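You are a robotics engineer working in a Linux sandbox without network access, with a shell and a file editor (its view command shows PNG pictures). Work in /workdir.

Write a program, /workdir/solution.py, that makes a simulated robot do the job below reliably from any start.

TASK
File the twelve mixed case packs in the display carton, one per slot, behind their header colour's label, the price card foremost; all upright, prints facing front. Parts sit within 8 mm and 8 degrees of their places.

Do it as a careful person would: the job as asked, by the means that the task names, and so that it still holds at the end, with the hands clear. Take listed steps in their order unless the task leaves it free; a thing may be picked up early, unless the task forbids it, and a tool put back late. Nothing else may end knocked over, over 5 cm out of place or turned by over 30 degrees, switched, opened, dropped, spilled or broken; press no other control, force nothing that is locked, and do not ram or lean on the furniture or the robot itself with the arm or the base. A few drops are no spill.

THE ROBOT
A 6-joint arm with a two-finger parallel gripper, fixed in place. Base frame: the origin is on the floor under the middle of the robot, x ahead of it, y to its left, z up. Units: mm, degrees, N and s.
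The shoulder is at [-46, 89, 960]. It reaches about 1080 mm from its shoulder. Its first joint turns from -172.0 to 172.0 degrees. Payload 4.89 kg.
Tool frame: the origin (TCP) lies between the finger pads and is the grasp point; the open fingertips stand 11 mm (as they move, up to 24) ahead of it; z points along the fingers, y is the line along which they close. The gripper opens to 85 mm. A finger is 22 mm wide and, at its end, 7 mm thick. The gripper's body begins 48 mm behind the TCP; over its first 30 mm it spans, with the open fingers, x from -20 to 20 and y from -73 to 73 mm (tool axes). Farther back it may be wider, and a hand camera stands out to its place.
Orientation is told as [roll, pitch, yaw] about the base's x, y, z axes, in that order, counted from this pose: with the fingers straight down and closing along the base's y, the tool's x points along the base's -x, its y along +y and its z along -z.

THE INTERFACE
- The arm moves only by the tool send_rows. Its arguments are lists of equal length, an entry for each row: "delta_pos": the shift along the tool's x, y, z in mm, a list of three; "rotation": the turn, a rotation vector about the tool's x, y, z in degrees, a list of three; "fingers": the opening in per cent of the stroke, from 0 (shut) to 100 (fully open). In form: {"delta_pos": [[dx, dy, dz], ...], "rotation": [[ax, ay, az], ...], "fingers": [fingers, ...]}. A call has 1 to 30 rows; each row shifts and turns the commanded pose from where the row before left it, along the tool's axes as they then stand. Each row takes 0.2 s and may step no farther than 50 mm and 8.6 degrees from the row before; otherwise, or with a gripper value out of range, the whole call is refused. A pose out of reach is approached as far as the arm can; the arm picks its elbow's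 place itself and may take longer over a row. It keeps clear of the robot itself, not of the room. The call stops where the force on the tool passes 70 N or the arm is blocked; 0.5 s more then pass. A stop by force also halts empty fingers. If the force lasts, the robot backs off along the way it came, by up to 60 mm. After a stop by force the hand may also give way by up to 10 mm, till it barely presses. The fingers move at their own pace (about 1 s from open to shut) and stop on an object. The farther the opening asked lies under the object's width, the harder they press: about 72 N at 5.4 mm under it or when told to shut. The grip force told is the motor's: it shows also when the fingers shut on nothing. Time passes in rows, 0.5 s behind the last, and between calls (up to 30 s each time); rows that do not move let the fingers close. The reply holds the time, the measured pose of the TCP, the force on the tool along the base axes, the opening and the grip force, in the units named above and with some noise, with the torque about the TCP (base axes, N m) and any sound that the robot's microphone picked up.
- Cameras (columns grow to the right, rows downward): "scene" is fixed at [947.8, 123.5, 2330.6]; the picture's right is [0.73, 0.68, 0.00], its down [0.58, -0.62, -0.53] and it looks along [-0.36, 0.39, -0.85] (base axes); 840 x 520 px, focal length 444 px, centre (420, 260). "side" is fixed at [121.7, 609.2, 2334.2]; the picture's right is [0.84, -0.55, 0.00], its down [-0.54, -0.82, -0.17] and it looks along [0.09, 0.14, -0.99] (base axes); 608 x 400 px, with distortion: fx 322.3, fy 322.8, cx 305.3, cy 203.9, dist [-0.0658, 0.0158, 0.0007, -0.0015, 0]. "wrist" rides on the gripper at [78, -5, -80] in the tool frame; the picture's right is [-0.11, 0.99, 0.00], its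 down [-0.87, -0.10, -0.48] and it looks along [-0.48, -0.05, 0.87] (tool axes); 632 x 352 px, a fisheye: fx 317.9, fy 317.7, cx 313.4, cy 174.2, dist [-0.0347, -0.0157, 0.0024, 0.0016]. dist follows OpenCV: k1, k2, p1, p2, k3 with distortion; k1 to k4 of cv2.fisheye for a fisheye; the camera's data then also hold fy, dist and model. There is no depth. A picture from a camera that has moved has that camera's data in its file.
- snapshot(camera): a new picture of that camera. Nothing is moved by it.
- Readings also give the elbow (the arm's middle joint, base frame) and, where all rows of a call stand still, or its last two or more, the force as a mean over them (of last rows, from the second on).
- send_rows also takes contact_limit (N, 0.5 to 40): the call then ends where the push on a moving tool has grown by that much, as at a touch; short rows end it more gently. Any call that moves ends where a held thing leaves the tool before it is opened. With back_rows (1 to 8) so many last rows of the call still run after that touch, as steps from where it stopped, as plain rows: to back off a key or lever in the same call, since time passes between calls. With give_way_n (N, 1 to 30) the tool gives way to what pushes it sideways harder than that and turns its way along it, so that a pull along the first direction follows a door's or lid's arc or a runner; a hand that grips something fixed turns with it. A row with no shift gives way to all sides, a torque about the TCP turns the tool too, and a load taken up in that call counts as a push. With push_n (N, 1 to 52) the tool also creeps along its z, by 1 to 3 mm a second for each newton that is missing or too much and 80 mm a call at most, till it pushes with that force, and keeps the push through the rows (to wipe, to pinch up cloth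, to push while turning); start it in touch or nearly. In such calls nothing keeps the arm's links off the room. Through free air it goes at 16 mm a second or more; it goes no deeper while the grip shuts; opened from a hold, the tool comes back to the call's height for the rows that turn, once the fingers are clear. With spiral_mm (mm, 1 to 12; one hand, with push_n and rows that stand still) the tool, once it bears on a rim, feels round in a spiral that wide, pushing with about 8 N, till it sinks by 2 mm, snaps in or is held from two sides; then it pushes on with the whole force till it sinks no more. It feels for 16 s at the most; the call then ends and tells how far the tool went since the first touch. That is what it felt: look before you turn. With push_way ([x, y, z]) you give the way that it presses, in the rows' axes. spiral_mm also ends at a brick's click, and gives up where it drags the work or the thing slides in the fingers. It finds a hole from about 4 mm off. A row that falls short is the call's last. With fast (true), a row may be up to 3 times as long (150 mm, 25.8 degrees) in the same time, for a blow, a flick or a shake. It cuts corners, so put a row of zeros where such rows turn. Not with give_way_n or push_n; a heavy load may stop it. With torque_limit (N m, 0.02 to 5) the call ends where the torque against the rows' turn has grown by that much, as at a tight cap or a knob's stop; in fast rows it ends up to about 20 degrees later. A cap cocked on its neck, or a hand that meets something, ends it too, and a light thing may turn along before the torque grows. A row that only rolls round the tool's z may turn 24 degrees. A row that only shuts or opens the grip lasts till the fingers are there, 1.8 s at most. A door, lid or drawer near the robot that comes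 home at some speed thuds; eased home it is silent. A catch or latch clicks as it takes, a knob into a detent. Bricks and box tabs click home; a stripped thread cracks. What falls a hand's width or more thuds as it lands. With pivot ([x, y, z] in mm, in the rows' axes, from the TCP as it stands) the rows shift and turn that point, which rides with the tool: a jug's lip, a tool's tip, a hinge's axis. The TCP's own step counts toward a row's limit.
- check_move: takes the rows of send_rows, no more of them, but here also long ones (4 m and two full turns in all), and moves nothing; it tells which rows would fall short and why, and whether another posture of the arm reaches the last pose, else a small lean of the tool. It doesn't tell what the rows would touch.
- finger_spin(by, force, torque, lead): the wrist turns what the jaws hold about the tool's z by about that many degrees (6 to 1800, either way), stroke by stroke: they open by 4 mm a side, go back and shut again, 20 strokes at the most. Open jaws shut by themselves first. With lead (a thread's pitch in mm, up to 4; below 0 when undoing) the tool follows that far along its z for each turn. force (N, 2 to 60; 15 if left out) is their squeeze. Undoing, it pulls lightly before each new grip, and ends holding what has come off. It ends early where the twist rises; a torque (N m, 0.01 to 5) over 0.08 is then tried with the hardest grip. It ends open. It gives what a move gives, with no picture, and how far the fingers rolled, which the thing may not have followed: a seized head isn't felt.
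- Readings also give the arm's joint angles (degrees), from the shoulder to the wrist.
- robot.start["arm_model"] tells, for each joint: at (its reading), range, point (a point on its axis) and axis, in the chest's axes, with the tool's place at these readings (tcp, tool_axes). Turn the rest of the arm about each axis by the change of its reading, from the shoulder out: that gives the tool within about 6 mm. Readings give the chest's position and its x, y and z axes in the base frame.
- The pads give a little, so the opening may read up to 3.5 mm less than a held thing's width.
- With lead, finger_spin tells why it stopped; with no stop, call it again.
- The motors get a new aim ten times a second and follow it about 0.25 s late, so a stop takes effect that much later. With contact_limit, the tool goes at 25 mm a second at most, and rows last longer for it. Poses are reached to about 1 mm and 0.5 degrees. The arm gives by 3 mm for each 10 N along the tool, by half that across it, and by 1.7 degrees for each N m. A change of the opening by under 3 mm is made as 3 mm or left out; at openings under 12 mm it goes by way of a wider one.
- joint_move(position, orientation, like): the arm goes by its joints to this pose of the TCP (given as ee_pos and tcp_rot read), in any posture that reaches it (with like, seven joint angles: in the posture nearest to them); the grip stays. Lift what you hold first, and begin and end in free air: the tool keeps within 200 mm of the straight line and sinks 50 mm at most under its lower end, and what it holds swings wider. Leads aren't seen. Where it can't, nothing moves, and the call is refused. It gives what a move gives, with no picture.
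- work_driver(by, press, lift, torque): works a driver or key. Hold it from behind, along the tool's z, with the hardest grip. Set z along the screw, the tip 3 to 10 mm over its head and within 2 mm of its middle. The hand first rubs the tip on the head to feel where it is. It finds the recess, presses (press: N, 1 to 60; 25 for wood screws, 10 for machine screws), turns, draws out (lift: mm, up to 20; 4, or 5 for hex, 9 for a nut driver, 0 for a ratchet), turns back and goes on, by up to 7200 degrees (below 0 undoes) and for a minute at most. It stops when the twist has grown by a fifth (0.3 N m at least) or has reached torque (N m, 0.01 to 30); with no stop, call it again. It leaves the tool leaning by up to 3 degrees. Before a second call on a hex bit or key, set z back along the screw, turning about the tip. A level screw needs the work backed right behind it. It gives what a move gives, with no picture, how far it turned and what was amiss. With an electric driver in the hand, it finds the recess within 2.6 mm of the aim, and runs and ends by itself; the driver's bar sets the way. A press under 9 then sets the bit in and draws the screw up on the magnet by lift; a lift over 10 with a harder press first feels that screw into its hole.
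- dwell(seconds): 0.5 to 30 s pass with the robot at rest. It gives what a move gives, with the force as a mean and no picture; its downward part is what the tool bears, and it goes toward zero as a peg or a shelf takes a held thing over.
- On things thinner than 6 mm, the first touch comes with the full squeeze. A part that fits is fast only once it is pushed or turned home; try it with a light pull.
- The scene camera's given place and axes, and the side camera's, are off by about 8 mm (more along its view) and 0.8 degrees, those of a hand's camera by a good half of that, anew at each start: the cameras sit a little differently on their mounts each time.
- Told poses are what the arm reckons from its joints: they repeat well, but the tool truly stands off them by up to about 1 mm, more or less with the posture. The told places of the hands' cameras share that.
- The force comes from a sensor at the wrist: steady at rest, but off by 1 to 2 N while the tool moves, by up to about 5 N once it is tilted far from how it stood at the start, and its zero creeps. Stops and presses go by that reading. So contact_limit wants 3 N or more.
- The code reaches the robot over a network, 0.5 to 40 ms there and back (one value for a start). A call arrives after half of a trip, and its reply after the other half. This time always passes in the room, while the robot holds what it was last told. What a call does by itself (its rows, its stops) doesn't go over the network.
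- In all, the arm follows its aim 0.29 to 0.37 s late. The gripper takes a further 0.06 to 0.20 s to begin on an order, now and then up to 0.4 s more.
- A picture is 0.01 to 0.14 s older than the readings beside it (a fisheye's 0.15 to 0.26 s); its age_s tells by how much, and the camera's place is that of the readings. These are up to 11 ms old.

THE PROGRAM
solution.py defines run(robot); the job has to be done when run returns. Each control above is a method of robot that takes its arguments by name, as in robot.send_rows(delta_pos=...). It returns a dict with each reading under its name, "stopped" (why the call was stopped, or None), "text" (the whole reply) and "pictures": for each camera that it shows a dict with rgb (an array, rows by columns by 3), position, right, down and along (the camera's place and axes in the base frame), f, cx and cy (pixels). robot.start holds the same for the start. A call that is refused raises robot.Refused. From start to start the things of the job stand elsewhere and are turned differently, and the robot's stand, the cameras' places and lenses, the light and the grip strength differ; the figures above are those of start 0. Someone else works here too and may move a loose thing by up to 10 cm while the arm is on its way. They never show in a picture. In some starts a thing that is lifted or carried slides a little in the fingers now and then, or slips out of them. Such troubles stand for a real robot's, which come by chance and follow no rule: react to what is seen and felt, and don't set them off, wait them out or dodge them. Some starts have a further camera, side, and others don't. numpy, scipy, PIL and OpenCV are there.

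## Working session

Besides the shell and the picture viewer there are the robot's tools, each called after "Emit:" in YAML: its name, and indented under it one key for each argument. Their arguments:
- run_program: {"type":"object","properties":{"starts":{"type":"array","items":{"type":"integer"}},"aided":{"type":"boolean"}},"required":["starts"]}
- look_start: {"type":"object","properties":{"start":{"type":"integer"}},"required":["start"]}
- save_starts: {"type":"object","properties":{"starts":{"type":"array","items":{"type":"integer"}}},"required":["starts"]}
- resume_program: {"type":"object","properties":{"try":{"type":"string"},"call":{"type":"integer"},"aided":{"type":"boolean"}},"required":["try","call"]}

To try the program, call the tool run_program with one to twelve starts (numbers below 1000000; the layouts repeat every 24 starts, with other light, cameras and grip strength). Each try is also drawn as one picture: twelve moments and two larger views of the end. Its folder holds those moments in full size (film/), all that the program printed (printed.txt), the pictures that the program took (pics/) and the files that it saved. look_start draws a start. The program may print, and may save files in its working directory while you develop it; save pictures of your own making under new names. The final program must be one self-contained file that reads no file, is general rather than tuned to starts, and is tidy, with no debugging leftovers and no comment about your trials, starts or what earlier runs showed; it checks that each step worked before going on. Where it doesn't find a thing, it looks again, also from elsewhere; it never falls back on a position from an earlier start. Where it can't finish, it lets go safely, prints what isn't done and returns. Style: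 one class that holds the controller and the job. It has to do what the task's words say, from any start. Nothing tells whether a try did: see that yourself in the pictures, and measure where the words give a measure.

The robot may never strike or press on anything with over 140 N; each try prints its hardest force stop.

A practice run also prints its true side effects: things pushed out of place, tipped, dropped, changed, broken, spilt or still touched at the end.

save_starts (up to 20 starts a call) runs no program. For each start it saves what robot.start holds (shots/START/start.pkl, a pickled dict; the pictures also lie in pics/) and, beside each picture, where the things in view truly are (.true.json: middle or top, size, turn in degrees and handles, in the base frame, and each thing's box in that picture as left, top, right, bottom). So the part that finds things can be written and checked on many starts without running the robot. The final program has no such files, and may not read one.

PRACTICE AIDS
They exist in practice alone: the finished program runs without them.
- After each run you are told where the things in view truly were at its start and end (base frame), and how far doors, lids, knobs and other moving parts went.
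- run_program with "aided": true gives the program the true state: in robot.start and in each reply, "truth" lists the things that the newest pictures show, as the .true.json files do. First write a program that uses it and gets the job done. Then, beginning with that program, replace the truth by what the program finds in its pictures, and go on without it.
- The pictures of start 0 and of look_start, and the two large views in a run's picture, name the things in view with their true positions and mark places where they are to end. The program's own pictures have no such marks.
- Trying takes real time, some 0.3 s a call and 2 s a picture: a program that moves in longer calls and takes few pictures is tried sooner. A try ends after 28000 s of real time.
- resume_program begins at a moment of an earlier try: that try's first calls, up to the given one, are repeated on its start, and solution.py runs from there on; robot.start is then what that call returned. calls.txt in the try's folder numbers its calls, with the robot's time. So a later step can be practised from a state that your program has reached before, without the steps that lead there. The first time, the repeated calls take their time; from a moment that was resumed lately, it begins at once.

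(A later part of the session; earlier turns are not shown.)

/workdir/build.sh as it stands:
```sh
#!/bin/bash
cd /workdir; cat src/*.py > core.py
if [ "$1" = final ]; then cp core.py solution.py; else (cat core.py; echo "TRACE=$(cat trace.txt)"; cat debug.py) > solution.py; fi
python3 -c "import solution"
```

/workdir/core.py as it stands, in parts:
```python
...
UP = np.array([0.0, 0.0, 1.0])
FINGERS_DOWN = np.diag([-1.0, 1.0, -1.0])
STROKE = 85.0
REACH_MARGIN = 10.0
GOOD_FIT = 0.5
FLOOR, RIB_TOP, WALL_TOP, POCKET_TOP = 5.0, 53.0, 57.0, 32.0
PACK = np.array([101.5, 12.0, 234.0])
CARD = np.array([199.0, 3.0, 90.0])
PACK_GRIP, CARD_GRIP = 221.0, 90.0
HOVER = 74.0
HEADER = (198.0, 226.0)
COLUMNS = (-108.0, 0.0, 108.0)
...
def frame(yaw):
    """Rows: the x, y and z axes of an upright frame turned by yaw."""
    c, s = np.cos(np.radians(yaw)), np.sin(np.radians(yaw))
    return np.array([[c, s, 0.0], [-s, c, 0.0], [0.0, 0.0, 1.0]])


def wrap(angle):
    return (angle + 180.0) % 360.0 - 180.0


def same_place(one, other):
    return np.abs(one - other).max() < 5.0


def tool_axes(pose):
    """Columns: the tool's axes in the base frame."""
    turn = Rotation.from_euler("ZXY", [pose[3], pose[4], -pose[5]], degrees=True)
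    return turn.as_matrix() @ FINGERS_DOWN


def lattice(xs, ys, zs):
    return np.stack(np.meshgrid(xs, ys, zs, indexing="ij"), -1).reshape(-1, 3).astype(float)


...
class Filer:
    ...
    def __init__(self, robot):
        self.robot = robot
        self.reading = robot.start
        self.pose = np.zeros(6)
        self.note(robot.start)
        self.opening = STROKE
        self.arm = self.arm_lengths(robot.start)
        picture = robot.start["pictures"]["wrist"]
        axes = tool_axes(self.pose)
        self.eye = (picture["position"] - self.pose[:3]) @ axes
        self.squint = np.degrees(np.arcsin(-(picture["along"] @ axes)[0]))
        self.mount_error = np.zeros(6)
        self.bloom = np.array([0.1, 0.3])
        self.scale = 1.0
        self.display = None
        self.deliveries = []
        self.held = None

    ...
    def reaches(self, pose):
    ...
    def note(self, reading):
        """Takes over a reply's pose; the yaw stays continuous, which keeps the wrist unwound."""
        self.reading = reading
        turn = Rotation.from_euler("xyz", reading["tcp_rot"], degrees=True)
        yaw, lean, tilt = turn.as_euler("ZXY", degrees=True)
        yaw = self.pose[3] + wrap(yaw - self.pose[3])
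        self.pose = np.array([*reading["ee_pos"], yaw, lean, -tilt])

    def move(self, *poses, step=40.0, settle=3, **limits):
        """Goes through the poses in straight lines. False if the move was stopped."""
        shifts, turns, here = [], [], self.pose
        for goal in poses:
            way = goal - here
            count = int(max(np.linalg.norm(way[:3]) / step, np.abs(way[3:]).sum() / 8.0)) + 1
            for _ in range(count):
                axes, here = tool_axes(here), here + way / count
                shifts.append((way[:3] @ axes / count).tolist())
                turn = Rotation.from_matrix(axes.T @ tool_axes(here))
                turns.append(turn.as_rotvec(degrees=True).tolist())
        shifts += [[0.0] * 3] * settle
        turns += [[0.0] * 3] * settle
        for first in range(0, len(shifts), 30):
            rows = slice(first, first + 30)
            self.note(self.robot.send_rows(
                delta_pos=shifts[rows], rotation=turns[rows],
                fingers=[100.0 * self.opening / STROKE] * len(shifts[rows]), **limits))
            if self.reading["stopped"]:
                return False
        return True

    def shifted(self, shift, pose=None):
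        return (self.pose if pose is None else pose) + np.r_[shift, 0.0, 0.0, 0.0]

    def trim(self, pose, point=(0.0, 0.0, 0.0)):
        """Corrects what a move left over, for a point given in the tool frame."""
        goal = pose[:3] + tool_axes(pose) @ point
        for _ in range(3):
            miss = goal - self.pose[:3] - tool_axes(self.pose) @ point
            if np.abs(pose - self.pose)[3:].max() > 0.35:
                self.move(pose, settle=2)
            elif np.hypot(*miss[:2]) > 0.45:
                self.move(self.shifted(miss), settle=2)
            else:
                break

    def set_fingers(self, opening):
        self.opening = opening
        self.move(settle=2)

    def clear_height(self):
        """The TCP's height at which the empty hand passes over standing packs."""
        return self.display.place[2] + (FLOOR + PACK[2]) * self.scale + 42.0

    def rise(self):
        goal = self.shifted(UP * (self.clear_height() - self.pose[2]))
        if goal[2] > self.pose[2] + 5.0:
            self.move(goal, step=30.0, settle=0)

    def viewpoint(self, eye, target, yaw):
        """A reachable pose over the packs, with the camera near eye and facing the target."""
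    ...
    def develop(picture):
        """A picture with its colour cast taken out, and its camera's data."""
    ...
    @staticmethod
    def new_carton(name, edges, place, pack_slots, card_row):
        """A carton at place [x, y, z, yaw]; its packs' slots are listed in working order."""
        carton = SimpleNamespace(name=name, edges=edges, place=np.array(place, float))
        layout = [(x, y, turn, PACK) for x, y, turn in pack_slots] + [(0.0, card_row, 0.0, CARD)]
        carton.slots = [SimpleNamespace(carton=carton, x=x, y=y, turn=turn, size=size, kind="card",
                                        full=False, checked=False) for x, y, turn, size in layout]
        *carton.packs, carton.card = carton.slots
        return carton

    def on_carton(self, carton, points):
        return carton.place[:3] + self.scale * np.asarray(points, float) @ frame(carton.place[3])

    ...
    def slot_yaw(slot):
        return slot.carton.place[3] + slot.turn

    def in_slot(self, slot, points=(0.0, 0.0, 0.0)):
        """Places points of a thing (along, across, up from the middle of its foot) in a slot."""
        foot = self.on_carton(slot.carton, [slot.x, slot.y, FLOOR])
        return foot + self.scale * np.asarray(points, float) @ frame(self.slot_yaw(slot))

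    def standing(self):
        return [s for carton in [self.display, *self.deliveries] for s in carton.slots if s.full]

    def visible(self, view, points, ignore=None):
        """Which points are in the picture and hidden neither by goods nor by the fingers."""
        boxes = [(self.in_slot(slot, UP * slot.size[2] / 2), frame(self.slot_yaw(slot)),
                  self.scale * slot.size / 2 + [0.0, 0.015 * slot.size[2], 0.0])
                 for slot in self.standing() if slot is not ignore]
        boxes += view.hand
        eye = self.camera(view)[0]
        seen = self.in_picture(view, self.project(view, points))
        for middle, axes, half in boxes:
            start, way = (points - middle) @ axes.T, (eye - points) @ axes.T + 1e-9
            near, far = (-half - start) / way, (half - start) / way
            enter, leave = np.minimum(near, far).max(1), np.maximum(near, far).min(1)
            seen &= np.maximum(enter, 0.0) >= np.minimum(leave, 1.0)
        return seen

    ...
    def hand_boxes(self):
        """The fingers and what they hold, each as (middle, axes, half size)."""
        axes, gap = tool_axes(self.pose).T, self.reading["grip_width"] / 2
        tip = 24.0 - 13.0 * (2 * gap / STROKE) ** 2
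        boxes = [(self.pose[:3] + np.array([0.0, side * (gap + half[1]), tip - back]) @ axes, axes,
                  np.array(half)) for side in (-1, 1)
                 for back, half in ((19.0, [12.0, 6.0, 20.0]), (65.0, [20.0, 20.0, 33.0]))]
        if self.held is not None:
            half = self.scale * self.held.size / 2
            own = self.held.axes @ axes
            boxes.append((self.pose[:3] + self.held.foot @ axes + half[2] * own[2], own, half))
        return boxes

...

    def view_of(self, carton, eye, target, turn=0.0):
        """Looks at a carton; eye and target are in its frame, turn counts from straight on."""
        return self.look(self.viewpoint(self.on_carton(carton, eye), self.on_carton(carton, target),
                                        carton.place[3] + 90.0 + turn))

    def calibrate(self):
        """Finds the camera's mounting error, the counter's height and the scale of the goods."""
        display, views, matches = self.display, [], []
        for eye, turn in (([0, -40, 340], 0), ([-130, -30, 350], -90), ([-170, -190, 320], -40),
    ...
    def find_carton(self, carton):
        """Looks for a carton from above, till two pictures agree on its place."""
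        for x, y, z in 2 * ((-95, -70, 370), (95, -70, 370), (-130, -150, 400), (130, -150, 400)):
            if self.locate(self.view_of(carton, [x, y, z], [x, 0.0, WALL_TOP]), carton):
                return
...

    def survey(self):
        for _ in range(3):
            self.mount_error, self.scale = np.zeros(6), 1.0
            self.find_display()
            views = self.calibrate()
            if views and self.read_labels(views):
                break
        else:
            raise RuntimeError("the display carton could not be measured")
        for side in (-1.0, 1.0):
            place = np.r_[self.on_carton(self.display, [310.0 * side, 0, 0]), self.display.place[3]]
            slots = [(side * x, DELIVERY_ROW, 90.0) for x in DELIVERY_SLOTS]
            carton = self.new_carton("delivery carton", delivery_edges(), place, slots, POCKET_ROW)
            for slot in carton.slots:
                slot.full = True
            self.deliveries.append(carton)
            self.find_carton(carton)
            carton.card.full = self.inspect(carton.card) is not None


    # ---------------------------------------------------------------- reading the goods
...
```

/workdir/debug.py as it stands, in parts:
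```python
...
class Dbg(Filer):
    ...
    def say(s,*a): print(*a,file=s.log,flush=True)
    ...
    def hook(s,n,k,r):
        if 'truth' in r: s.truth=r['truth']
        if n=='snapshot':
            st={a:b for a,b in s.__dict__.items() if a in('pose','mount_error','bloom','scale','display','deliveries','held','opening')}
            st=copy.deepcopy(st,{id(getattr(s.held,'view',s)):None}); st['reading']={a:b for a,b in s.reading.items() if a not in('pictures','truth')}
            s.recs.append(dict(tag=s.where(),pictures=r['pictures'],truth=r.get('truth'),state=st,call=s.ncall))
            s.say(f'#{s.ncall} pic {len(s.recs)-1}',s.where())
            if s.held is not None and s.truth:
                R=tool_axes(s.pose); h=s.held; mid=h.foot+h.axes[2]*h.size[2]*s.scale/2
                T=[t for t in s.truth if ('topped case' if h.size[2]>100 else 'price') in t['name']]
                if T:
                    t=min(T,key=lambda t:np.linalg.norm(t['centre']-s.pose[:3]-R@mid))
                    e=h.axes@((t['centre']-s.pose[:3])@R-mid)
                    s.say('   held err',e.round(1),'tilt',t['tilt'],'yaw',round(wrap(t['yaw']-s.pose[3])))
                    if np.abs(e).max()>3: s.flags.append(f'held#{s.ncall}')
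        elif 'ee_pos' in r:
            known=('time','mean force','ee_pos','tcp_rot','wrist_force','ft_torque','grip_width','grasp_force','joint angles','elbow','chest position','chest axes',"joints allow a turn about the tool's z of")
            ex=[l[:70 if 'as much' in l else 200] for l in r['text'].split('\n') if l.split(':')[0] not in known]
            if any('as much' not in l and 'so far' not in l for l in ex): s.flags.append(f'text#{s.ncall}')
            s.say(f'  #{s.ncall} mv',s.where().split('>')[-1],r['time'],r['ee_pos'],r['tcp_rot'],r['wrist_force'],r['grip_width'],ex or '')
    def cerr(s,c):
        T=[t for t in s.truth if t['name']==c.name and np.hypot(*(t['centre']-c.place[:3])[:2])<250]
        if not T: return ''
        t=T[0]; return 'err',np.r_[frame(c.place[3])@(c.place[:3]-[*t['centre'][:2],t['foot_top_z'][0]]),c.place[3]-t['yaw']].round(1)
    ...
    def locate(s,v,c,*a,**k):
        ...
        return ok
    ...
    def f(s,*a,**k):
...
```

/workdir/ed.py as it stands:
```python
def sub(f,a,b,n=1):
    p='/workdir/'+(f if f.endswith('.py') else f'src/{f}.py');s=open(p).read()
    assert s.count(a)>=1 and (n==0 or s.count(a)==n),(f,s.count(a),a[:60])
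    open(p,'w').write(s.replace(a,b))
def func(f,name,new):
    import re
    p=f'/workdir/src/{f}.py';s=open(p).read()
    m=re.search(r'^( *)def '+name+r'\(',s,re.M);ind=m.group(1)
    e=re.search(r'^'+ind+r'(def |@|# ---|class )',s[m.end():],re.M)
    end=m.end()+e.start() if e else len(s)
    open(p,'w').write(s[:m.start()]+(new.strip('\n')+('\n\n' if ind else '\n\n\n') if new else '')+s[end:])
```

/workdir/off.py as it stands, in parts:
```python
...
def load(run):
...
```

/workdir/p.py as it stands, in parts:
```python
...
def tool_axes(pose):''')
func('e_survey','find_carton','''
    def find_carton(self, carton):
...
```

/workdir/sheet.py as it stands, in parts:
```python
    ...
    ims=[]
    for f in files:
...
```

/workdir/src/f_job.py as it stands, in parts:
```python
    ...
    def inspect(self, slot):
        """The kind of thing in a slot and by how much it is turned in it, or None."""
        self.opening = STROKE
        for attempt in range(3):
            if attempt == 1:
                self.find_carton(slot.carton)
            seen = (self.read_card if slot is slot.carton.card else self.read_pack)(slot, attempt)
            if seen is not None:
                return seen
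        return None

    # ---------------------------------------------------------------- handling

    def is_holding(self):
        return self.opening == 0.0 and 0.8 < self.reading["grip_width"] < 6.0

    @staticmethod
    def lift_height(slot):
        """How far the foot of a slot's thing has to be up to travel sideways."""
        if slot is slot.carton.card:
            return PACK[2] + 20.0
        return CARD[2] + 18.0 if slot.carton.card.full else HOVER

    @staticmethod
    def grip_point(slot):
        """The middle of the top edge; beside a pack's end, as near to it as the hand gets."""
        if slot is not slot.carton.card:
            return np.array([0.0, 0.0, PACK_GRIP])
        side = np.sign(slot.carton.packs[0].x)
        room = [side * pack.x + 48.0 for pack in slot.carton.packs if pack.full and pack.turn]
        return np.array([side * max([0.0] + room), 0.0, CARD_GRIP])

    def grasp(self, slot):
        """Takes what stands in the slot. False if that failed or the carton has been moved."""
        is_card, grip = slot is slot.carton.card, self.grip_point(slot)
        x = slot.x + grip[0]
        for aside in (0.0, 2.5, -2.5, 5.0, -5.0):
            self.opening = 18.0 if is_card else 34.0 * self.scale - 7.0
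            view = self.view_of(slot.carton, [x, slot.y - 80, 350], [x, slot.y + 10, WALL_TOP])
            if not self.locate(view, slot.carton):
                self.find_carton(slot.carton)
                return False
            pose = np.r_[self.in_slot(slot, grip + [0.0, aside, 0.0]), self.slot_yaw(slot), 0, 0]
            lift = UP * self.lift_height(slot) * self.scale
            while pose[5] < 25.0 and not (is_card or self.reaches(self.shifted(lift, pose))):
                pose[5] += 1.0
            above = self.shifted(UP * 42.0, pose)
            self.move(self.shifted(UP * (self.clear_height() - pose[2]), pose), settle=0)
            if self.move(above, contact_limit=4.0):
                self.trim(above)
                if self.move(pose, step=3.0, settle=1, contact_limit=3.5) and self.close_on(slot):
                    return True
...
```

View /workdir/start0/pics/000_scene.png

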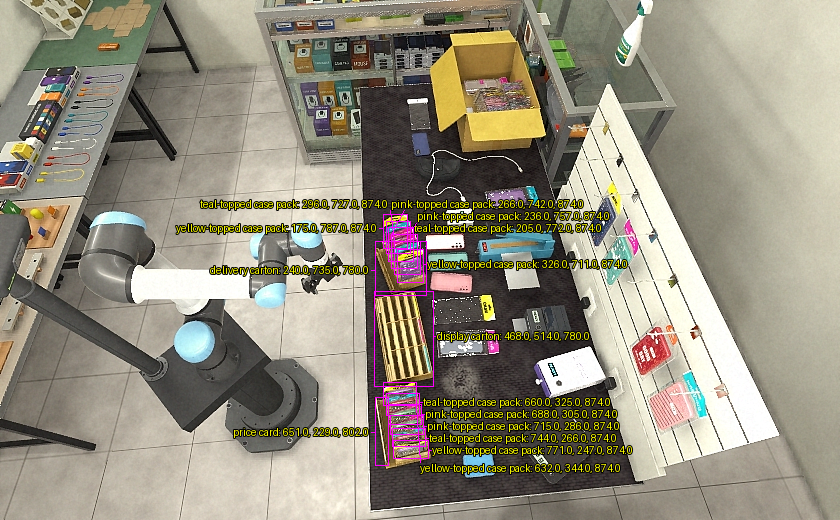

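```bash
cd /workdir && cat trace.txt; cat off.py; cat reach.py; cat slides.py; ls runs/012_start1 runs/012_start1/film; cat x1.py
```

```text
['likely_bearing','inspect','grasp','carry','insert']
import pickle,copy,numpy as np,cv2,glob,sys
from types import SimpleNamespace
from core import *
from sheet import sheet
np.set_printoptions(precision=2, suppress=True, linewidth=200)
def load(run):
    D=pickle.load(open(run+'/recs.pkl','rb')); return D['start'],D['recs']
def at(start,rec):
    f=Filer(SimpleNamespace(start=start)); f.__dict__.update(copy.deepcopy(rec['state']))
    cam=list(rec['pictures'])[0]
    f.robot.snapshot=lambda camera:rec
    return f,f.look(camera=cam)
def bgr(v): return np.clip(v.rgb[...,::-1],0,255).astype(np.uint8).copy()
def overlay(f,v,k=2):
    im=cv2.resize(bgr(v),None,fx=k,fy=k,interpolation=cv2.INTER_CUBIC)
    for c in [f.display,*f.deliveries]:
        P=f.on_carton(c,c.edges[0]);P=P[f.visible_edges(v,c)];m=f.match_edges(v,c,1.5)
        if m is None: continue
        ok=np.zeros(len(P),bool);ok[m.found]=abs(f.misfit(m))<.7
        for p,o in zip(f.project(v,P),ok): cv2.circle(im,tuple(((p+.5)*k).astype(int)),1,(0,255,0) if o else (0,0,255),-1)
    return im[::-1,::-1].copy()
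from dev import *
import json,glob
R0=np.diag([-1.,1,-1])
def span(p,R):
    W=p-242*R[:,2]-[60,0,960]
    q=np.arctan2(W[1],W[0])-np.arcsin(134/np.hypot(*W[:2]))
    n=np.array([-np.sin(q),np.cos(q),0]);k=np.cross(n,R[:,2]);k/=np.linalg.norm(k)
    return np.linalg.norm(W+100*k-134*n)
def tool(yaw,tilt=0): return Rot.from_euler('ZY',[yaw,-tilt],degrees=True).as_matrix()@R0
def truth(i):
    T={}
    for f in glob.glob(f'shots/{i}/pics/*.true.json'):
        for t in json.load(open(f))['things']: T[(t['name'],tuple(t['centre']))]=t
    return list(T.values())
if __name__=='__main__':
  for i in range(24):
    T=truth(i);pk=sorted([t for t in T if 'topped' in t['name']],key=lambda t:t['centre'][0]-t['centre'][1])
    top=pk[0]['foot_top_z'][1];s=pk[0]['size'][2]/234
    D=[t for t in T if 'display' in t['name']]
    m=(np.array(pk[5]['centre'])+pk[6]['centre'])/2;d=np.array(pk[6]['centre'])-pk[5]['centre']
    c,y=(np.array(D[0]['centre']),D[0]['yaw']) if D else (m-[14,14,0],np.degrees(np.arctan2(d[1],d[0])))
    a,b=axes(y);o=[]
    for tilt in (0,10,20):
        o.append(max(span(np.array([*t['centre'][:2],top-10+65]),tool(t['yaw']%180,tilt)) for t in pk))
    o2=[]
    for lift in (65,0):
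        o2.append(max(span(np.array([*(c+s*(a*x+b*55.5))[:2],top-10+lift]),tool(y)) for x in(-108,0,108)))
    rel=[(np.array([a,b])@(np.array(pk[k]['centre'])-c)/s).round() for k in (0,5,6,11)]
    print(i,np.round(o),np.round(o2),bool(D),rel, round((pk[0]['yaw']-y)%180-90),round((pk[11]['yaw']-y)%180-90))
import sys,re,numpy as np
for run in sys.argv[1:]:
    L=open(run+'/log.txt').read().split('\n'); out=[]; prev=None; n=0; tries=0
    for a,l in zip(L,L[1:]):
        m=re.match(r'\s+held err \[(.*)\] tilt (\d+)',l)
        if m:
            e=np.array(m[1].split(),float); tag=a.split()[-1].split('>')[-1]
            if tag in('grasp','close_on'): n+=1
            if (np.abs(e).max()>2.2 if tag in('grasp','close_on') else prev is not None and np.abs(e-prev).max()>1.8): out.append(f'{n}:{a.split()[0]} {tag} {e} t{m[2]}')
            prev=e
    print(run,n,out)
runs/012_start1:
calls.txt
film
film.png
log.txt
pics
printed.txt
recs.pkl
solution.py

runs/012_start1/film:
00_0s.png
01_32s.png
02_60s.png
03_98s.png
04_124s.png
05_163s.png
06_216s.png
07_278s.png
08_347s.png
09_468s.png
10_588s.png
11_656s.png
def experiment(d):
    slot=d.deliveries[1].packs[1]
    p=d.pose.copy()
    for dz in (0,-5,-9,-13,-17,-21,-25,-29):
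        d.set_fingers(24); d.move(d.shifted(UP*dz,p),contact_limit=4); d.set_fingers(0); d.say('DEPTH',dz,d.reading['grip_width'],d.reading['grasp_force'],d.scale)
    d.set_fingers(24); d.held=None; slot.full=True; d.rise()
    for k in range(8):
        c=d.display
        pose=d.viewpoint(d.on_carton(c,[(-130,130,0,60)[k%4],-30,350]),d.on_carton(c,[0,0,57]),c.place[3]+(0,180,90,180)[k%4])
        d.move(pose)
        for j in range(3):
            d.search_carton(d.look(),c,10,0)
            d.note(d.robot.dwell(seconds=.5))
```

```bash
cd /workdir && python3 slides.py runs/012_start2 runs/012_start5 | cut -c1-700; grep -n "stopped\|contact\|touch" runs/012_start1/log.txt | head -5 | cut -c1-400; sed -n '/-> grasp/,+22p' runs/012_start1/log.txt | sed -n 1,26p | cut -c1-260
```

```text
runs/012_start2 8 ['8:#214 insert [ -1.   -1.3 -25.9] t1', '8:#295 insert [  0.2   0.1 -30.6] t1', '8:#305 insert [ -7.2  -6.1 -30.8] t6', '8:#312 insert [  0.3   0.6 -24. ] t1']
runs/012_start5 2 ['1:#45 insert [-0.7  0.  -7.7] t0', '2:#76 insert [  0.6  12.9 -31.9] t6', '2:#84 insert [  1.   10.1 -32.7] t4', '2:#102 insert [  0.4  14.8 -32.5] t7', '2:#110 insert [  0.1  10.9 -32.6] t5', '2:#141 insert [  0.5  11.4 -32.5] t4', '2:#164 insert [ -0.2  16.7 -31.8] t2', '2:#173 insert [ -2.8   9.8 -33. ] t5', '2:#180 insert [  2.    5.  -15.9] t4', '2:#194 insert [ -0.2   3.4 -15.7] t3', '2:#201 insert [ -2.4   1.1 -16.2] t4', '2:#208 insert [ -6.7   0.6 -16.7] t6', '2:#215 insert [ -1.1   0.4 -16.1] t4', '2:#221 insert [ -9.7  -0.3 -16.4] t7', '2:#240 insert [ -2.6  -0.4 -16.4] t4', '2:#245 insert [ -8.   -0.2 -16.4] t7', '2:#252 insert [ -0.9   0.3 -16.3] t3', '2:#260
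82:  #50 mv insert 97.9 [526.9, 651.9, 966.3] [0.0, 0.1, 144.9] [-0.1, 0.0, 0.6] 1.9 ['stopped in row 21: the force on the tool changed by as much as was ask']
120:  #75 mv insert 146.7 [440.4, 713.2, 969.7] [0.1, -0.2, 144.8] [0.1, 0.1, 0.8] 1.9 ['stopped in row 21: the force on the tool changed by as much as was ask']
154:  #96 mv insert 191.6 [614.8, 589.4, 966.2] [0.0, -0.3, 144.6] [0.2, -0.4, 0.8] 1.9 ['stopped in row 21: the force on the tool changed by as much as was ask']
188:  #117 mv insert 236.5 [508.9, 626.9, 965.7] [0.1, 0.1, 144.7] [-0.2, -0.6, 0.3] 1.9 ['stopped in row 21: the force on the tool changed by as much as was ask']
219:  #136 mv insert 283.3 [458.0, 555.0, 837.6] [0.0, 0.2, -35.3] [0.1, 0.2, 0.6] 2.7 ['stopped in row 21: the force on the tool changed by as much as was ask']
   -> grasp [(-85.0, 17.5, 'card')] True
  #44 mv carry 77.3 [690.8, 464.6, 1038.5] [0.0, 0.1, 43.8] [0.8, -0.3, -0.8] 1.9 
  #45 mv carry 83.5 [526.7, 652.6, 1039.8] [0.0, 0.0, 144.4] [-0.7, -0.7, -0.3] 1.9 
   -> carry [(-85.0, 17.5, 'card'), (0.0, 55.5, 'pink')] True
#46 pic 19 file>transfer>insert
   held err [ 1.1  0.1 -0.4] tilt 0 yaw 180
   search dis 0.88 moved [-0.  -0.2  0.   0.1] err [ 1.3  0.1 -0.3 -0.3] 2nd 0.73
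  #47 mv insert 85.4 [526.4, 652.5, 1031.4] [0.0, 0.0, 144.9] [1.0, -0.2, 0.1] 1.9 
  #48 mv trim 86.6 [526.5, 651.6, 1031.0] [0.0, 0.0, 144.9] [0.4, -0.3, 0.0] 1.9 
  #49 mv insert 92.7 [526.7, 651.8, 1006.3] [0.0, 0.0, 144.9] [0.1, -0.1, 0.2] 1.9 
  #50 mv insert 97.9 [526.9, 651.9, 966.3] [0.0, 0.1, 144.9] [-0.1, 0.0, 0.6] 1.9 ['stopped in row 21: the force on the tool changed by as much as was ask']
   -> insert [(0.0, 55.5, 'pink')] True
  #51 mv set_fingers 99.1 [526.9, 651.9, 966.3] [0.0, 0.1, 144.9] [-0.2, 0.1, 0.3] 16.0 
  #52 mv rise 100.2 [526.5, 651.9, 1020.3] [0.0, 0.1, 144.9] [0.0, -0.7, -0.1] 16.0 
  #53 mv read_pack 104.0 [483.9, 586.6, 1021.2] [0.2, -10.4, 54.7] [-0.2, -0.6, 0.4] 85.1 
#54 pic 20 file>inspect>read_pack
   shares ['read_pack'] {'yellow': 0.0, 'teal': 0.0, 'pink': 0.83}
   face pack 0.86 1064 true 0
   -> inspect [(0.0, 55.5, 'pink')] ('pink', 0.0)
  #55 mv read_pack 107.1 [600.2, 462.3, 1032.4] [0.0, -16.8, -6.6] [-1.2, -0.2, -2.0] 85.1 
#56 pic 21 file>inspect>read_pack
   shares ['read_pack'] {'yellow': 0.9, 'teal': 0.01, 'pink': 0.0}
   face pack 0.81 1064 true 179
   -> grasp [(-51.0, 17.5, 'card')] True
  #67 mv carry 124.2 [712.7, 440.8, 1039.7] [0.3, -0.1, 43.5] [0.1, -0.6, -0.2] 1.9 
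  #68 mv carry 130.4 [439.6, 712.8, 1036.7] [-0.2, 0.2, 144.8] [0.0, -0.3, -0.2] 1.9 
```

View /workdir/runs/012_start1/film.png

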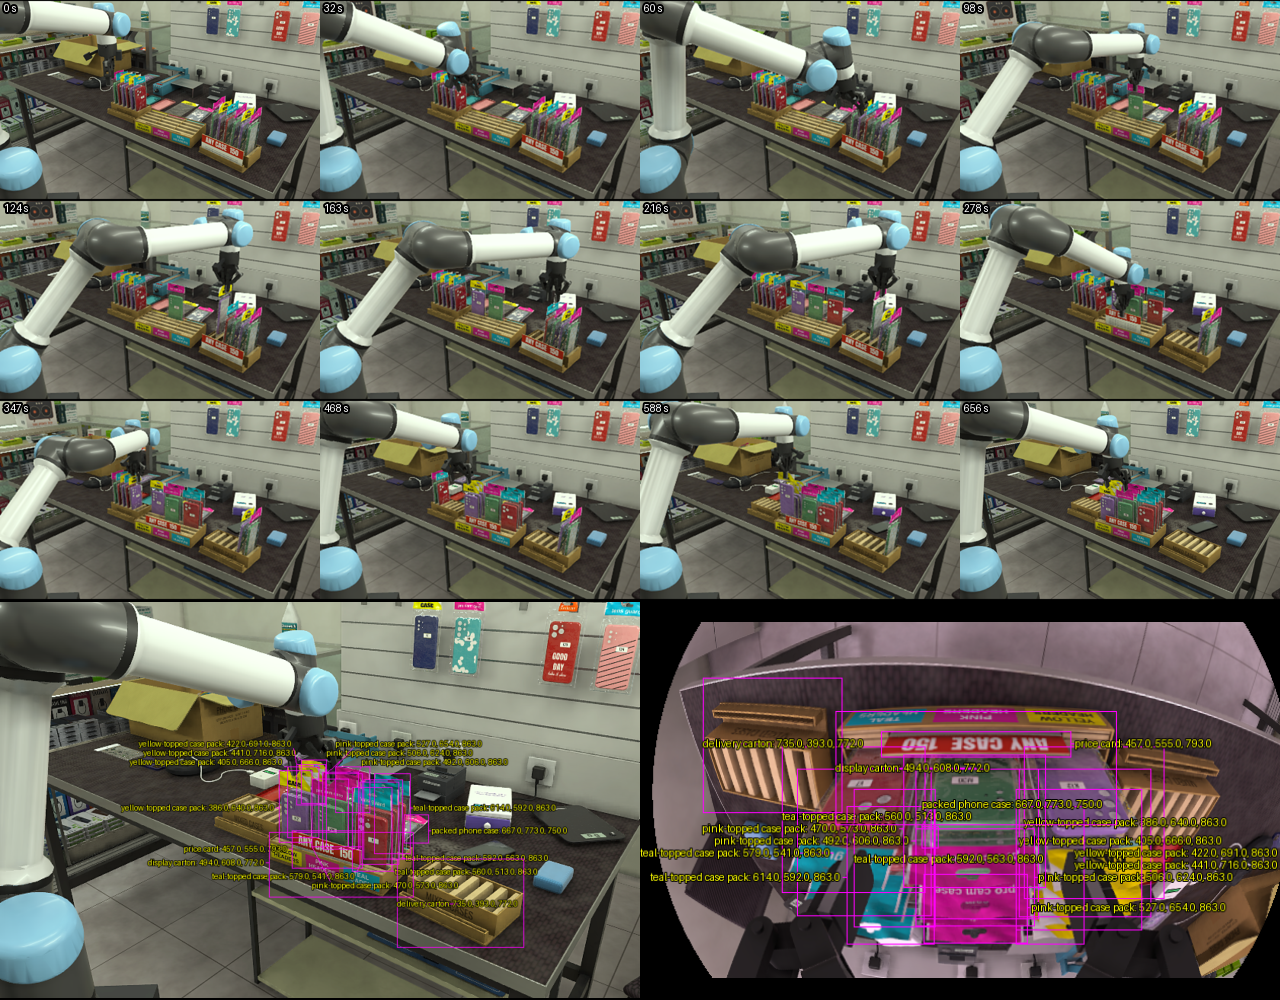

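```bash
cd /workdir && cp -r src src_bak1 && cat > tmp/e1.py <<'EOF'
import sys; sys.path.insert(0,'/workdir')
from ed import *
sub('a_head','''PACK_GRIP, CARD_GRIP = 221.0, 90.0
HOVER = 74.0
''','''PACK_GRIP, CARD_GRIP = 190.0, 57.0
SEATED, MOUTH, HOVER = 40.0, 52.0, 96.0
''')
sub('a_head','STROKE = 85.0\n','STROKE, FINGERTIP = 85.0, 23.5\n')
sub('b_arm','''        self.reading = robot.start
        self.pose = np.zeros(6)
        self.note(robot.start)
''','''        self.reading = robot.start
        self.pose = pose_of(robot.start, 0.0)
''')
sub('a_head','''def lattice(''','''def pose_of(reading, near):
    """A reply's pose. Of the equivalent yaws the one by near counts: the wrist stays unwound."""
    turn = Rotation.from_euler("xyz", reading["tcp_rot"], degrees=True)
    yaw, lean, tilt = turn.as_euler("ZXY", degrees=True)
    return np.array([*reading["ee_pos"], near + wrap(yaw - near), lean, -tilt])


def lattice(''')
func('b_arm','note','')
func('b_arm','move','''
    def move(self, *poses, step=40.0, settle=3, **limits):
        """Goes through the poses in straight lines. False if the move was stopped."""
        path = [self.pose]
        for goal in poses:
            way = goal - path[-1]
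            count = int(max(np.linalg.norm(way[:3]) / step, np.abs(way[3:]).sum() / 8.0)) + 1
            path += list(np.linspace(path[-1], goal, count + 1)[1:])
        path += [path[-1]] * settle
        rows = list(zip(path, path[1:]))
        return all(self.send(rows[i:i + 30], limits) for i in range(0, len(rows), 30))

    def send(self, rows, limits):
        turns = Rotation.from_matrix([tool_axes(a).T @ tool_axes(b) for a, b in rows])
        self.reading = self.robot.send_rows(
            delta_pos=[((b - a)[:3] @ tool_axes(a)).tolist() for a, b in rows],
            rotation=turns.as_rotvec(degrees=True).tolist(),
            fingers=[100.0 * self.opening / STROKE] * len(rows), **limits)
        self.pose = pose_of(self.reading, rows[len(rows) // 2][0][3])
        return not self.reading["stopped"]

    def feel(self, *poses, step=2.0):
        """Moves slowly. False if something was touched."""
        return self.move(*poses, step=step, settle=0, contact_limit=3.0)
''')
func('b_arm','trim','''
    def trim(self, pose, point=(0.0, 0.0, 0.0)):
        """Corrects what a move left over sideways, for a point given in the tool frame."""
        goal = pose[:3] + tool_axes(pose) @ point
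        if np.abs(pose - self.pose)[3:].max() > 0.4:
            self.move(pose, settle=2)
        for _ in range(3):
            miss = (goal - self.pose[:3] - tool_axes(self.pose) @ point) * (1.0 - UP)
            if (np.abs(frame(pose[3]) @ miss)[:2] < [0.35, 0.8]).all():
                break
            self.move(self.shifted(miss), settle=2)
''')
func('c_cam','look','''
    def look(self):
        """A picture from the hand camera, once the arm has come to rest."""
        for _ in range(4):
            self.reading = self.robot.dwell(seconds=0.5)
            before, self.pose = self.pose, pose_of(self.reading, self.pose[3])
            if np.abs(self.pose - before).max() < 0.25:
                break
        view = self.develop(self.robot.snapshot(camera="wrist")["pictures"]["wrist"])
        view.hand = self.hand_boxes()
        return view
''')
func('e_survey','view_of','''
    def view_of(self, carton, eye, target, turn=0.0):
        """Looks at a carton; eye and target are in its frame, turn counts from straight on."""
        eye, target = self.on_carton(carton, [eye, target])
        if not self.move(self.viewpoint(eye, target, carton.place[3] + 90.0 + turn), settle=1):
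            raise RuntimeError("the arm was stopped on its way to a viewpoint")
        return self.look()
''')
sub('d_carton','tip = 24.0 - 13.0 * (2 * gap / STROKE) ** 2','tip = FINGERTIP - 12.5 * (2 * gap / STROKE) ** 2')
sub('d_carton','''    def standing(self):
        return [s for carton in [self.display, *self.deliveries] for s in carton.slots if s.full]
''','''    def slots(self):
        return [slot for carton in [self.display, *self.deliveries] for slot in carton.slots]
''')
sub('d_carton','for slot in self.standing() if slot is not ignore]','for slot in self.slots() if slot.full and slot is not ignore]')
func('d_carton','new_carton','''
    def new_carton(name, edges, place, pack_slots, card_row):
        """A carton at place [x, y, z, yaw]; its packs' slots are listed in working order."""
        carton = SimpleNamespace(name=name, edges=edges, place=np.array(place, float))
        layout = [(x, y, turn, PACK) for x, y, turn in pack_slots] + [(0.0, card_row, 0.0, CARD)]
        carton.slots = [SimpleNamespace(carton=carton, x=x, y=y, turn=turn, size=size, kind=None,
                                        full=False, checked=False) for x, y, turn, size in layout]
        *carton.packs, carton.card = carton.slots
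        carton.card.kind = "card"
        return carton
''')
sub('e_survey','''            carton.card.full = self.inspect(carton.card) is not None

''','''            carton.card.full = self.inspect(carton.card) is not None
''')
s=open('/workdir/src/f_job.py').read()
head=s[:s.index('    # ---------------------------------------------------------------- handling')]
open('/workdir/src/f_job.py','w').write(head+'''    # ---------------------------------------------------------------- handling

    def is_holding(self):
        return self.opening == 0.0 and 0.8 < self.reading["grip_width"] < 6.0

    @staticmethod
    def grip_point(slot):
        """Where the fingertips go: to the middle or, for the card, as near as packs allow."""
        if slot is not slot.carton.card:
            return np.array([0.0, 0.0, PACK_GRIP])
        side = np.sign(slot.carton.packs[0].x)
        room = [side * pack.x + 48.0 for pack in slot.carton.packs if pack.full and pack.turn]
        return np.array([side * max([0.0] + room), 0.0, CARD_GRIP])

    def grasp(self, slot):
        """Takes what stands in the slot. False if that failed or the carton has been moved."""
        is_card, grip = slot is slot.carton.card, self.grip_point(slot)
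        x = slot.x + grip[0]
        for aside in (0.0, 2.5, -2.5, 5.0, -5.0):
            self.opening = 18.0 if is_card else 34.0 * self.scale - 7.0
            view = self.view_of(slot.carton, [x, slot.y - 80, 350], [x, slot.y + 10, WALL_TOP])
            if not self.locate(view, slot.carton):
                self.find_carton(slot.carton)
                return False
            tips = self.in_slot(slot, grip + [0.0, aside, 0.0])
            pose = np.r_[tips + UP * FINGERTIP, self.slot_yaw(slot), 0.0, 0.0]
            lift = UP * (MOUTH + 12.0) * self.scale
            while pose[5] < 25.0 and not self.reaches(self.shifted(lift, pose)):
                pose += [0.0, 0.0, 0.1, 0.0, 0.0, 1.0]
            above = self.shifted(UP * ((slot.size[2] - grip[2]) * self.scale + 6.0), pose)
            self.move(self.shifted(UP * (self.clear_height() - pose[2]), pose), settle=0)
            if self.move(above, contact_limit=4.0):
                self.trim(above)
                if self.move(pose, step=3.0, settle=1, contact_limit=3.5) and self.close_on(slot):
                    return True
            self.rise()
        return False

    def close_on(self, slot):
        """Shuts the fingers and notes how the thing sits in them."""
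        foot = (self.in_slot(slot) - self.pose[:3]) @ tool_axes(self.pose) * [1.0, 0.0, 1.0]
        opening, tilt = self.opening, self.pose[5]
        self.set_fingers(0.0)
        if not self.is_holding():
            self.set_fingers(opening)
            return False
        self.held = SimpleNamespace(size=slot.size, foot=foot, tilt=tilt,
                                    axes=tool_axes([0.0, 0.0, 0.0, 0.0, 0.0, tilt]))
        slot.full = False
        return True

    def held_foot(self):
        return self.pose[:3] + tool_axes(self.pose) @ self.held.foot

    def foot_height(self):
        return (self.held_foot()[2] - self.display.place[2]) / self.scale - FLOOR

    def holding_pose(self, point, height, yaw, tilt=0.0):
        """The pose with the held thing's foot over a point; it slants only as reach demands."""
        foot = np.r_[point[:2], self.display.place[2] + (FLOOR + height) * self.scale]
        along, across, _ = frame(yaw) @ foot
        outward = np.sign([across, 0.0] if abs(across) > abs(along) else [0.0, along])
        for slant in np.arange(0.0, 20.0, 0.5):
            pose = np.r_[foot, yaw, [0.0, self.held.tilt + tilt] + slant * outward]
            pose[:3] -= tool_axes(pose) @ self.held.foot
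            if self.reaches(pose):
                break
        return pose

    @staticmethod
    def travel_height(slot):
        """How high the foot passes from or to a slot, with room for a slide in the fingers."""
        if slot is slot.carton.card:
            return PACK[2] + 36.0
        return CARD[2] + 44.0 if slot.carton.card.full else HOVER

    def route(self, source, target, turn):
        """The poses up to the target's carton: the card goes over the packs, a pack in front."""
        ends = [self.held_foot(), self.in_slot(target)]
        start = self.holding_pose(ends[0], self.travel_height(source), self.pose[3])
        if source is not source.carton.card:
            back = frame(self.display.place[3])[1]
            corners = [self.in_slot(slot, lattice([-51, 51], [-12, 12], 0))
                       for slot in source.carton.packs + target.carton.packs if slot.full]
            lane = min([end @ back for end in ends]
                       + [(corner @ back).min() - 72.0 * self.scale for corner in corners])
            fronts = [-frame(slot.carton.place[3])[1] for slot in (source, target)]
            ends = [end + front * (lane - end @ back) / (front @ back)
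                    for end, front in zip(ends, fronts)]
        height = max(self.travel_height(source), self.travel_height(target))
        return [start, self.holding_pose(ends[0], height, self.pose[3]),
                self.holding_pose(ends[1], height, self.slot_yaw(target) + turn)]

    def carry(self, source, target, turn):
        """Draws the held thing out and brings it over the target, looking before it goes in."""
        lift = max(0.0, MOUTH + 12.0 - self.foot_height()) * self.scale
        if not self.move(self.shifted(UP * lift), step=15.0, settle=0):
            return False
        for _ in range(3):
            if not (self.is_holding() and self.move(*self.route(source, target, turn))):
                return False
            expected = target.carton.place.copy()
            self.locate(self.look(), target.carton)
            if same_place(target.carton.place, expected):
                break
        way_in = [self.holding_pose(self.in_slot(target), height, self.slot_yaw(target) + turn)
                  for height in (self.travel_height(target), HOVER)]
        return self.is_holding() and self.move(*way_in, step=25.0)

    def lower(self, slot, turn, along, skew):
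        """Lowers the held thing till it touches; at the mouth one corner is up by skew."""
        self.locate(self.look(), slot.carton)
        yaw, tilt = self.slot_yaw(slot) + turn, np.degrees(2.0 * skew / slot.size[0])
        point = self.in_slot(slot) + along * frame(yaw)[0]
        hover, near, inside = (self.holding_pose(point, height, yaw, tilt)
                               for height in (HOVER, MOUTH + 7.0, SEATED + 1.0))
        upright, floor = (self.holding_pose(point, height, yaw) for height in (SEATED - 5.0, -4.0))
        if self.is_holding() and self.move(hover) and self.feel(near, step=1.3):
            self.trim(near, self.held.foot)
            if self.feel(self.pose + inside - near, step=0.8):
                self.feel(self.pose + upright - inside, self.pose + floor - inside)
        return self.foot_height()

    def insert(self, slot, turn):
        """Seats the held thing. Where it lands on the rim, skewed touches tell on which end."""
        along, way, last = 0.0, 0.0, 0.0
        for skew in [0.0] + [3.5, -3.5] * 7:
            height = self.lower(slot, turn, along, skew)
            if height < SEATED or not self.is_holding():
                return self.is_holding()
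            slide = max(0.0, height - MOUTH - abs(skew))
            self.held.foot -= slide * self.scale * self.held.axes[2]
            before, way, last = way, np.sign((height - slide - last) * skew), height - slide
            along += way * (1.0 if way == -before else 2.0)
            self.move(self.shifted(UP * 10.0), self.holding_pose(self.held_foot(), HOVER,
                                                                 self.pose[3]), step=8.0)
        return False

    def release(self):
        self.set_fingers(16.0)
        self.held = None
        self.rise()

    def find_lost(self):
        """Looks whether what has slipped out of the fingers stands in a slot nearby."""
        foot, size = self.held_foot(), self.held.size
        self.release()

        def distance(slot):
            return np.hypot(*(self.in_slot(slot) - foot)[:2])

        for slot in sorted(self.slots(), key=distance):
            if slot.size is size and not slot.full and distance(slot) < 80.0 and self.inspect(slot):
                slot.full = True
                return

    def transfer(self, source, target, turn):
        """Brings the held thing to the target, or else back."""
        for start, end, angle in ((source, target, turn), (target, source, 0.0)):
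            if self.carry(start, end, angle) and self.insert(end, angle):
                end.full = True
                return self.release()
            if not self.is_holding():
                return self.find_lost()
        raise RuntimeError("the held thing goes into neither slot")

    # ---------------------------------------------------------------- the job

    def next_source(self):
        """What was just filed, for a check; else the card's carton, from its inner end on."""
        for slot in self.display.slots:
            if slot.full and not slot.checked:
                return slot
        for carton in sorted(self.deliveries, key=lambda carton: not carton.card.full):
            waiting = [slot for slot in carton.packs if slot.full]
            if carton.card.full and len(waiting) <= 2:
                return carton.card
            if waiting:
                return waiting[0]
        return None

    def file(self, source):
        """Reads what stands in a slot and, unless it is right there, takes it to its place."""
        seen = self.inspect(source)
        if seen is None:
            source.full = False
            return
        kind, turn = seen
        free = [s for s in self.display.slots if s.kind == kind and (s is source or not s.full)]
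        if not free:
            raise RuntimeError(f"no {kind} slot is free")
        cards = [carton.card for carton in self.deliveries if carton.card.full]
        if free[0] is source and not turn:
            source.checked = True
        elif cards and kind != "card" and free[0].y < 0.0:
            self.file(cards[0])  # The front rows would leave the hand no room for the card.
        elif self.grasp(source):
            self.transfer(source, free[0], turn)

    def withdraw(self):
        """Sets down what may still be held, and takes the hand up and away from the goods."""
        if self.held is not None:
            self.feel(self.shifted(-UP * (self.foot_height() + FLOOR) * self.scale))
            self.release()
        self.move(self.shifted([*(-0.12 * self.pose[:2]), 60.0]))

    def report(self):
        if not self.deliveries:
            print("Not done: nothing was filed.")
            return
        missing = ["the price card" if slot is self.display.card else f"a {slot.kind} pack"
                   for slot in self.display.slots if not slot.checked]
        print(f"Not filed: {', '.join(missing)}." if missing else "All packs and the card are filed.")

    def run(self):
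        try:
            self.survey()
            for _ in range(60):
                source = self.next_source()
                if source is None:
                    break
                self.file(source)
        except (RuntimeError, self.robot.Refused) as error:
            print(f"Stopped early: {error}.")
        self.withdraw()
        self.report()

''')
EOF
python3 tmp/e1.py && python3 - <<'EOF'
import sys; sys.path.insert(0,'/workdir')
from ed import *
sub('debug.py','''    def cerr(s,c):''','''    def close_on(s,slot):
        r=super().close_on(slot); s.say('   grip',s.reading['grip_width'],s.reading['grasp_force'],'tilt',round(s.pose[5]))
        if r and s.truth: s.robot.snapshot(camera='wrist')
        if not r: s.flags.append(f'close#{s.ncall}')
        return r
    def lower(s,slot,turn,along,skew):
        h=super().lower(slot,turn,along,skew); s.say('   LOWER',(slot.x,slot.y),'along',along,'skew',skew,'h',round(h,1))
        if h>4: s.flags.append(f'h{h:.0f}#{s.ncall}')
        return h
    def cerr(s,c):''')
sub('debug.py',"elif 'ee_pos' in r:","elif 'ee_pos' in r and n!='dwell':")
sub('off.py','''    f.robot.snapshot=lambda camera:rec
    return f,f.look(camera=cam)''','''    v=f.develop(rec['pictures'][cam]); v.hand=f.hand_boxes()
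    return f,v''')
EOF
./build.sh && awk 'length>100{print FILENAME": "FNR}' src/*.py; python3 - <<'EOF'
import pickle,glob
for r in sorted(glob.glob('/workdir/runs/01[0-2]_*')):
    try: D=pickle.load(open(r+'/recs.pkl','rb'))
    except Exception as e: continue
    g=[x['state']['reading']['grasp_force'] for x in D['recs'] if x['state'].get('held') is not None]
    print(r[-11:],g[:1],round(D['recs'][-1]['state']['scale'],3),end='; ')
EOF
```

```text
/010_start0 [64.7] 1.002; /010_start1 [] 0.984; /010_start2 [] 0.955; /010_start4 [] 1.004; /010_start5 [] 1.083; /010_start6 [] 1.007; /010_start7 [58.3] 1.091; /010_start8 [87.1] 1.003; /011_start4 [25.5] 1.005; /011_start8 [86.9] 1.0; /012_start1 [81.9] 0.984; 012_start10 [68.2] 1.062; 012_start11 [29.8] 1.028; 012_start12 [78.9] 0.987; 012_start13 [77.3] 1.055; /012_start2 [40.0] 0.956; /012_start3 [78.9] 1.08; /012_start5 [44.3] 1.085; /012_start6 [60.8] 1.008; /012_start9 [39.9] 1.053; Traceback (most recent call last):
  File "/workdir/tmp/e1.py", line 9, in <module>
    sub('b_arm','''        self.reading = robot.start
    ~~~^^^^^^^^^^^^^^^^^^^^^^^^^^^^^^^^^^^^^^^^^^^^^^
            self.pose = np.zeros(6)
            ^^^^^^^^^^^^^^^^^^^^^^^
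    ...<2 lines>...
            self.pose = pose_of(robot.start, 0.0)
            ^^^^^^^^^^^^^^^^^^^^^^^^^^^^^^^^^^^^^
    ''')
    ^^^^
  File "/workdir/ed.py", line 3, in sub
    assert s.count(a)>=1 and (n==0 or s.count(a)==n),(f,s.count(a),a[:60])
           ^^^^^^^^^^^^^^^^^^^^^^^^^^^^^^^^^^^^^^^^^
AssertionError: ('b_arm', 0, '        self.reading = robot.start\n        self.pose = np.ze')
```

```bash
cd /workdir && cp src_bak1/* src/ && sed -i "s/^sub('b_arm','''        self.reading = robot.start/sub('a_head','''        self.reading = robot.start/" tmp/e1.py && python3 tmp/e1.py && python3 - <<'EOF'
import sys; sys.path.insert(0,'/workdir')
from ed import *
sub('debug.py','''    def cerr(s,c):''','''    def close_on(s,slot):
        r=super().close_on(slot); s.say('   grip',s.reading['grip_width'],s.reading['grasp_force'],'tilt',round(s.pose[5]))
        if r and s.truth: s.robot.snapshot(camera='wrist')
        if not r: s.flags.append(f'close#{s.ncall}')
        return r
    def lower(s,slot,turn,along,skew):
        h=super().lower(slot,turn,along,skew); s.say('   LOWER',(slot.x,slot.y),'along',along,'skew',skew,'h',round(h,1))
        if h>4: s.flags.append(f'h{h:.0f}#{s.ncall}')
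        return h
    def cerr(s,c):''')
sub('debug.py',"elif 'ee_pos' in r:","elif 'ee_pos' in r and n!='dwell':")
sub('off.py','''    f.robot.snapshot=lambda camera:rec
    return f,f.look(camera=cam)''','''    v=f.develop(rec['pictures'][cam]); v.hand=f.hand_boxes()
    return f,v''')
EOF
./build.sh && awk 'length>100{print FILENAME": "FNR}' src/*.py; grep -n "self.note\|standing()" src/*.py
```

```text
src/f_job.py: 264
```

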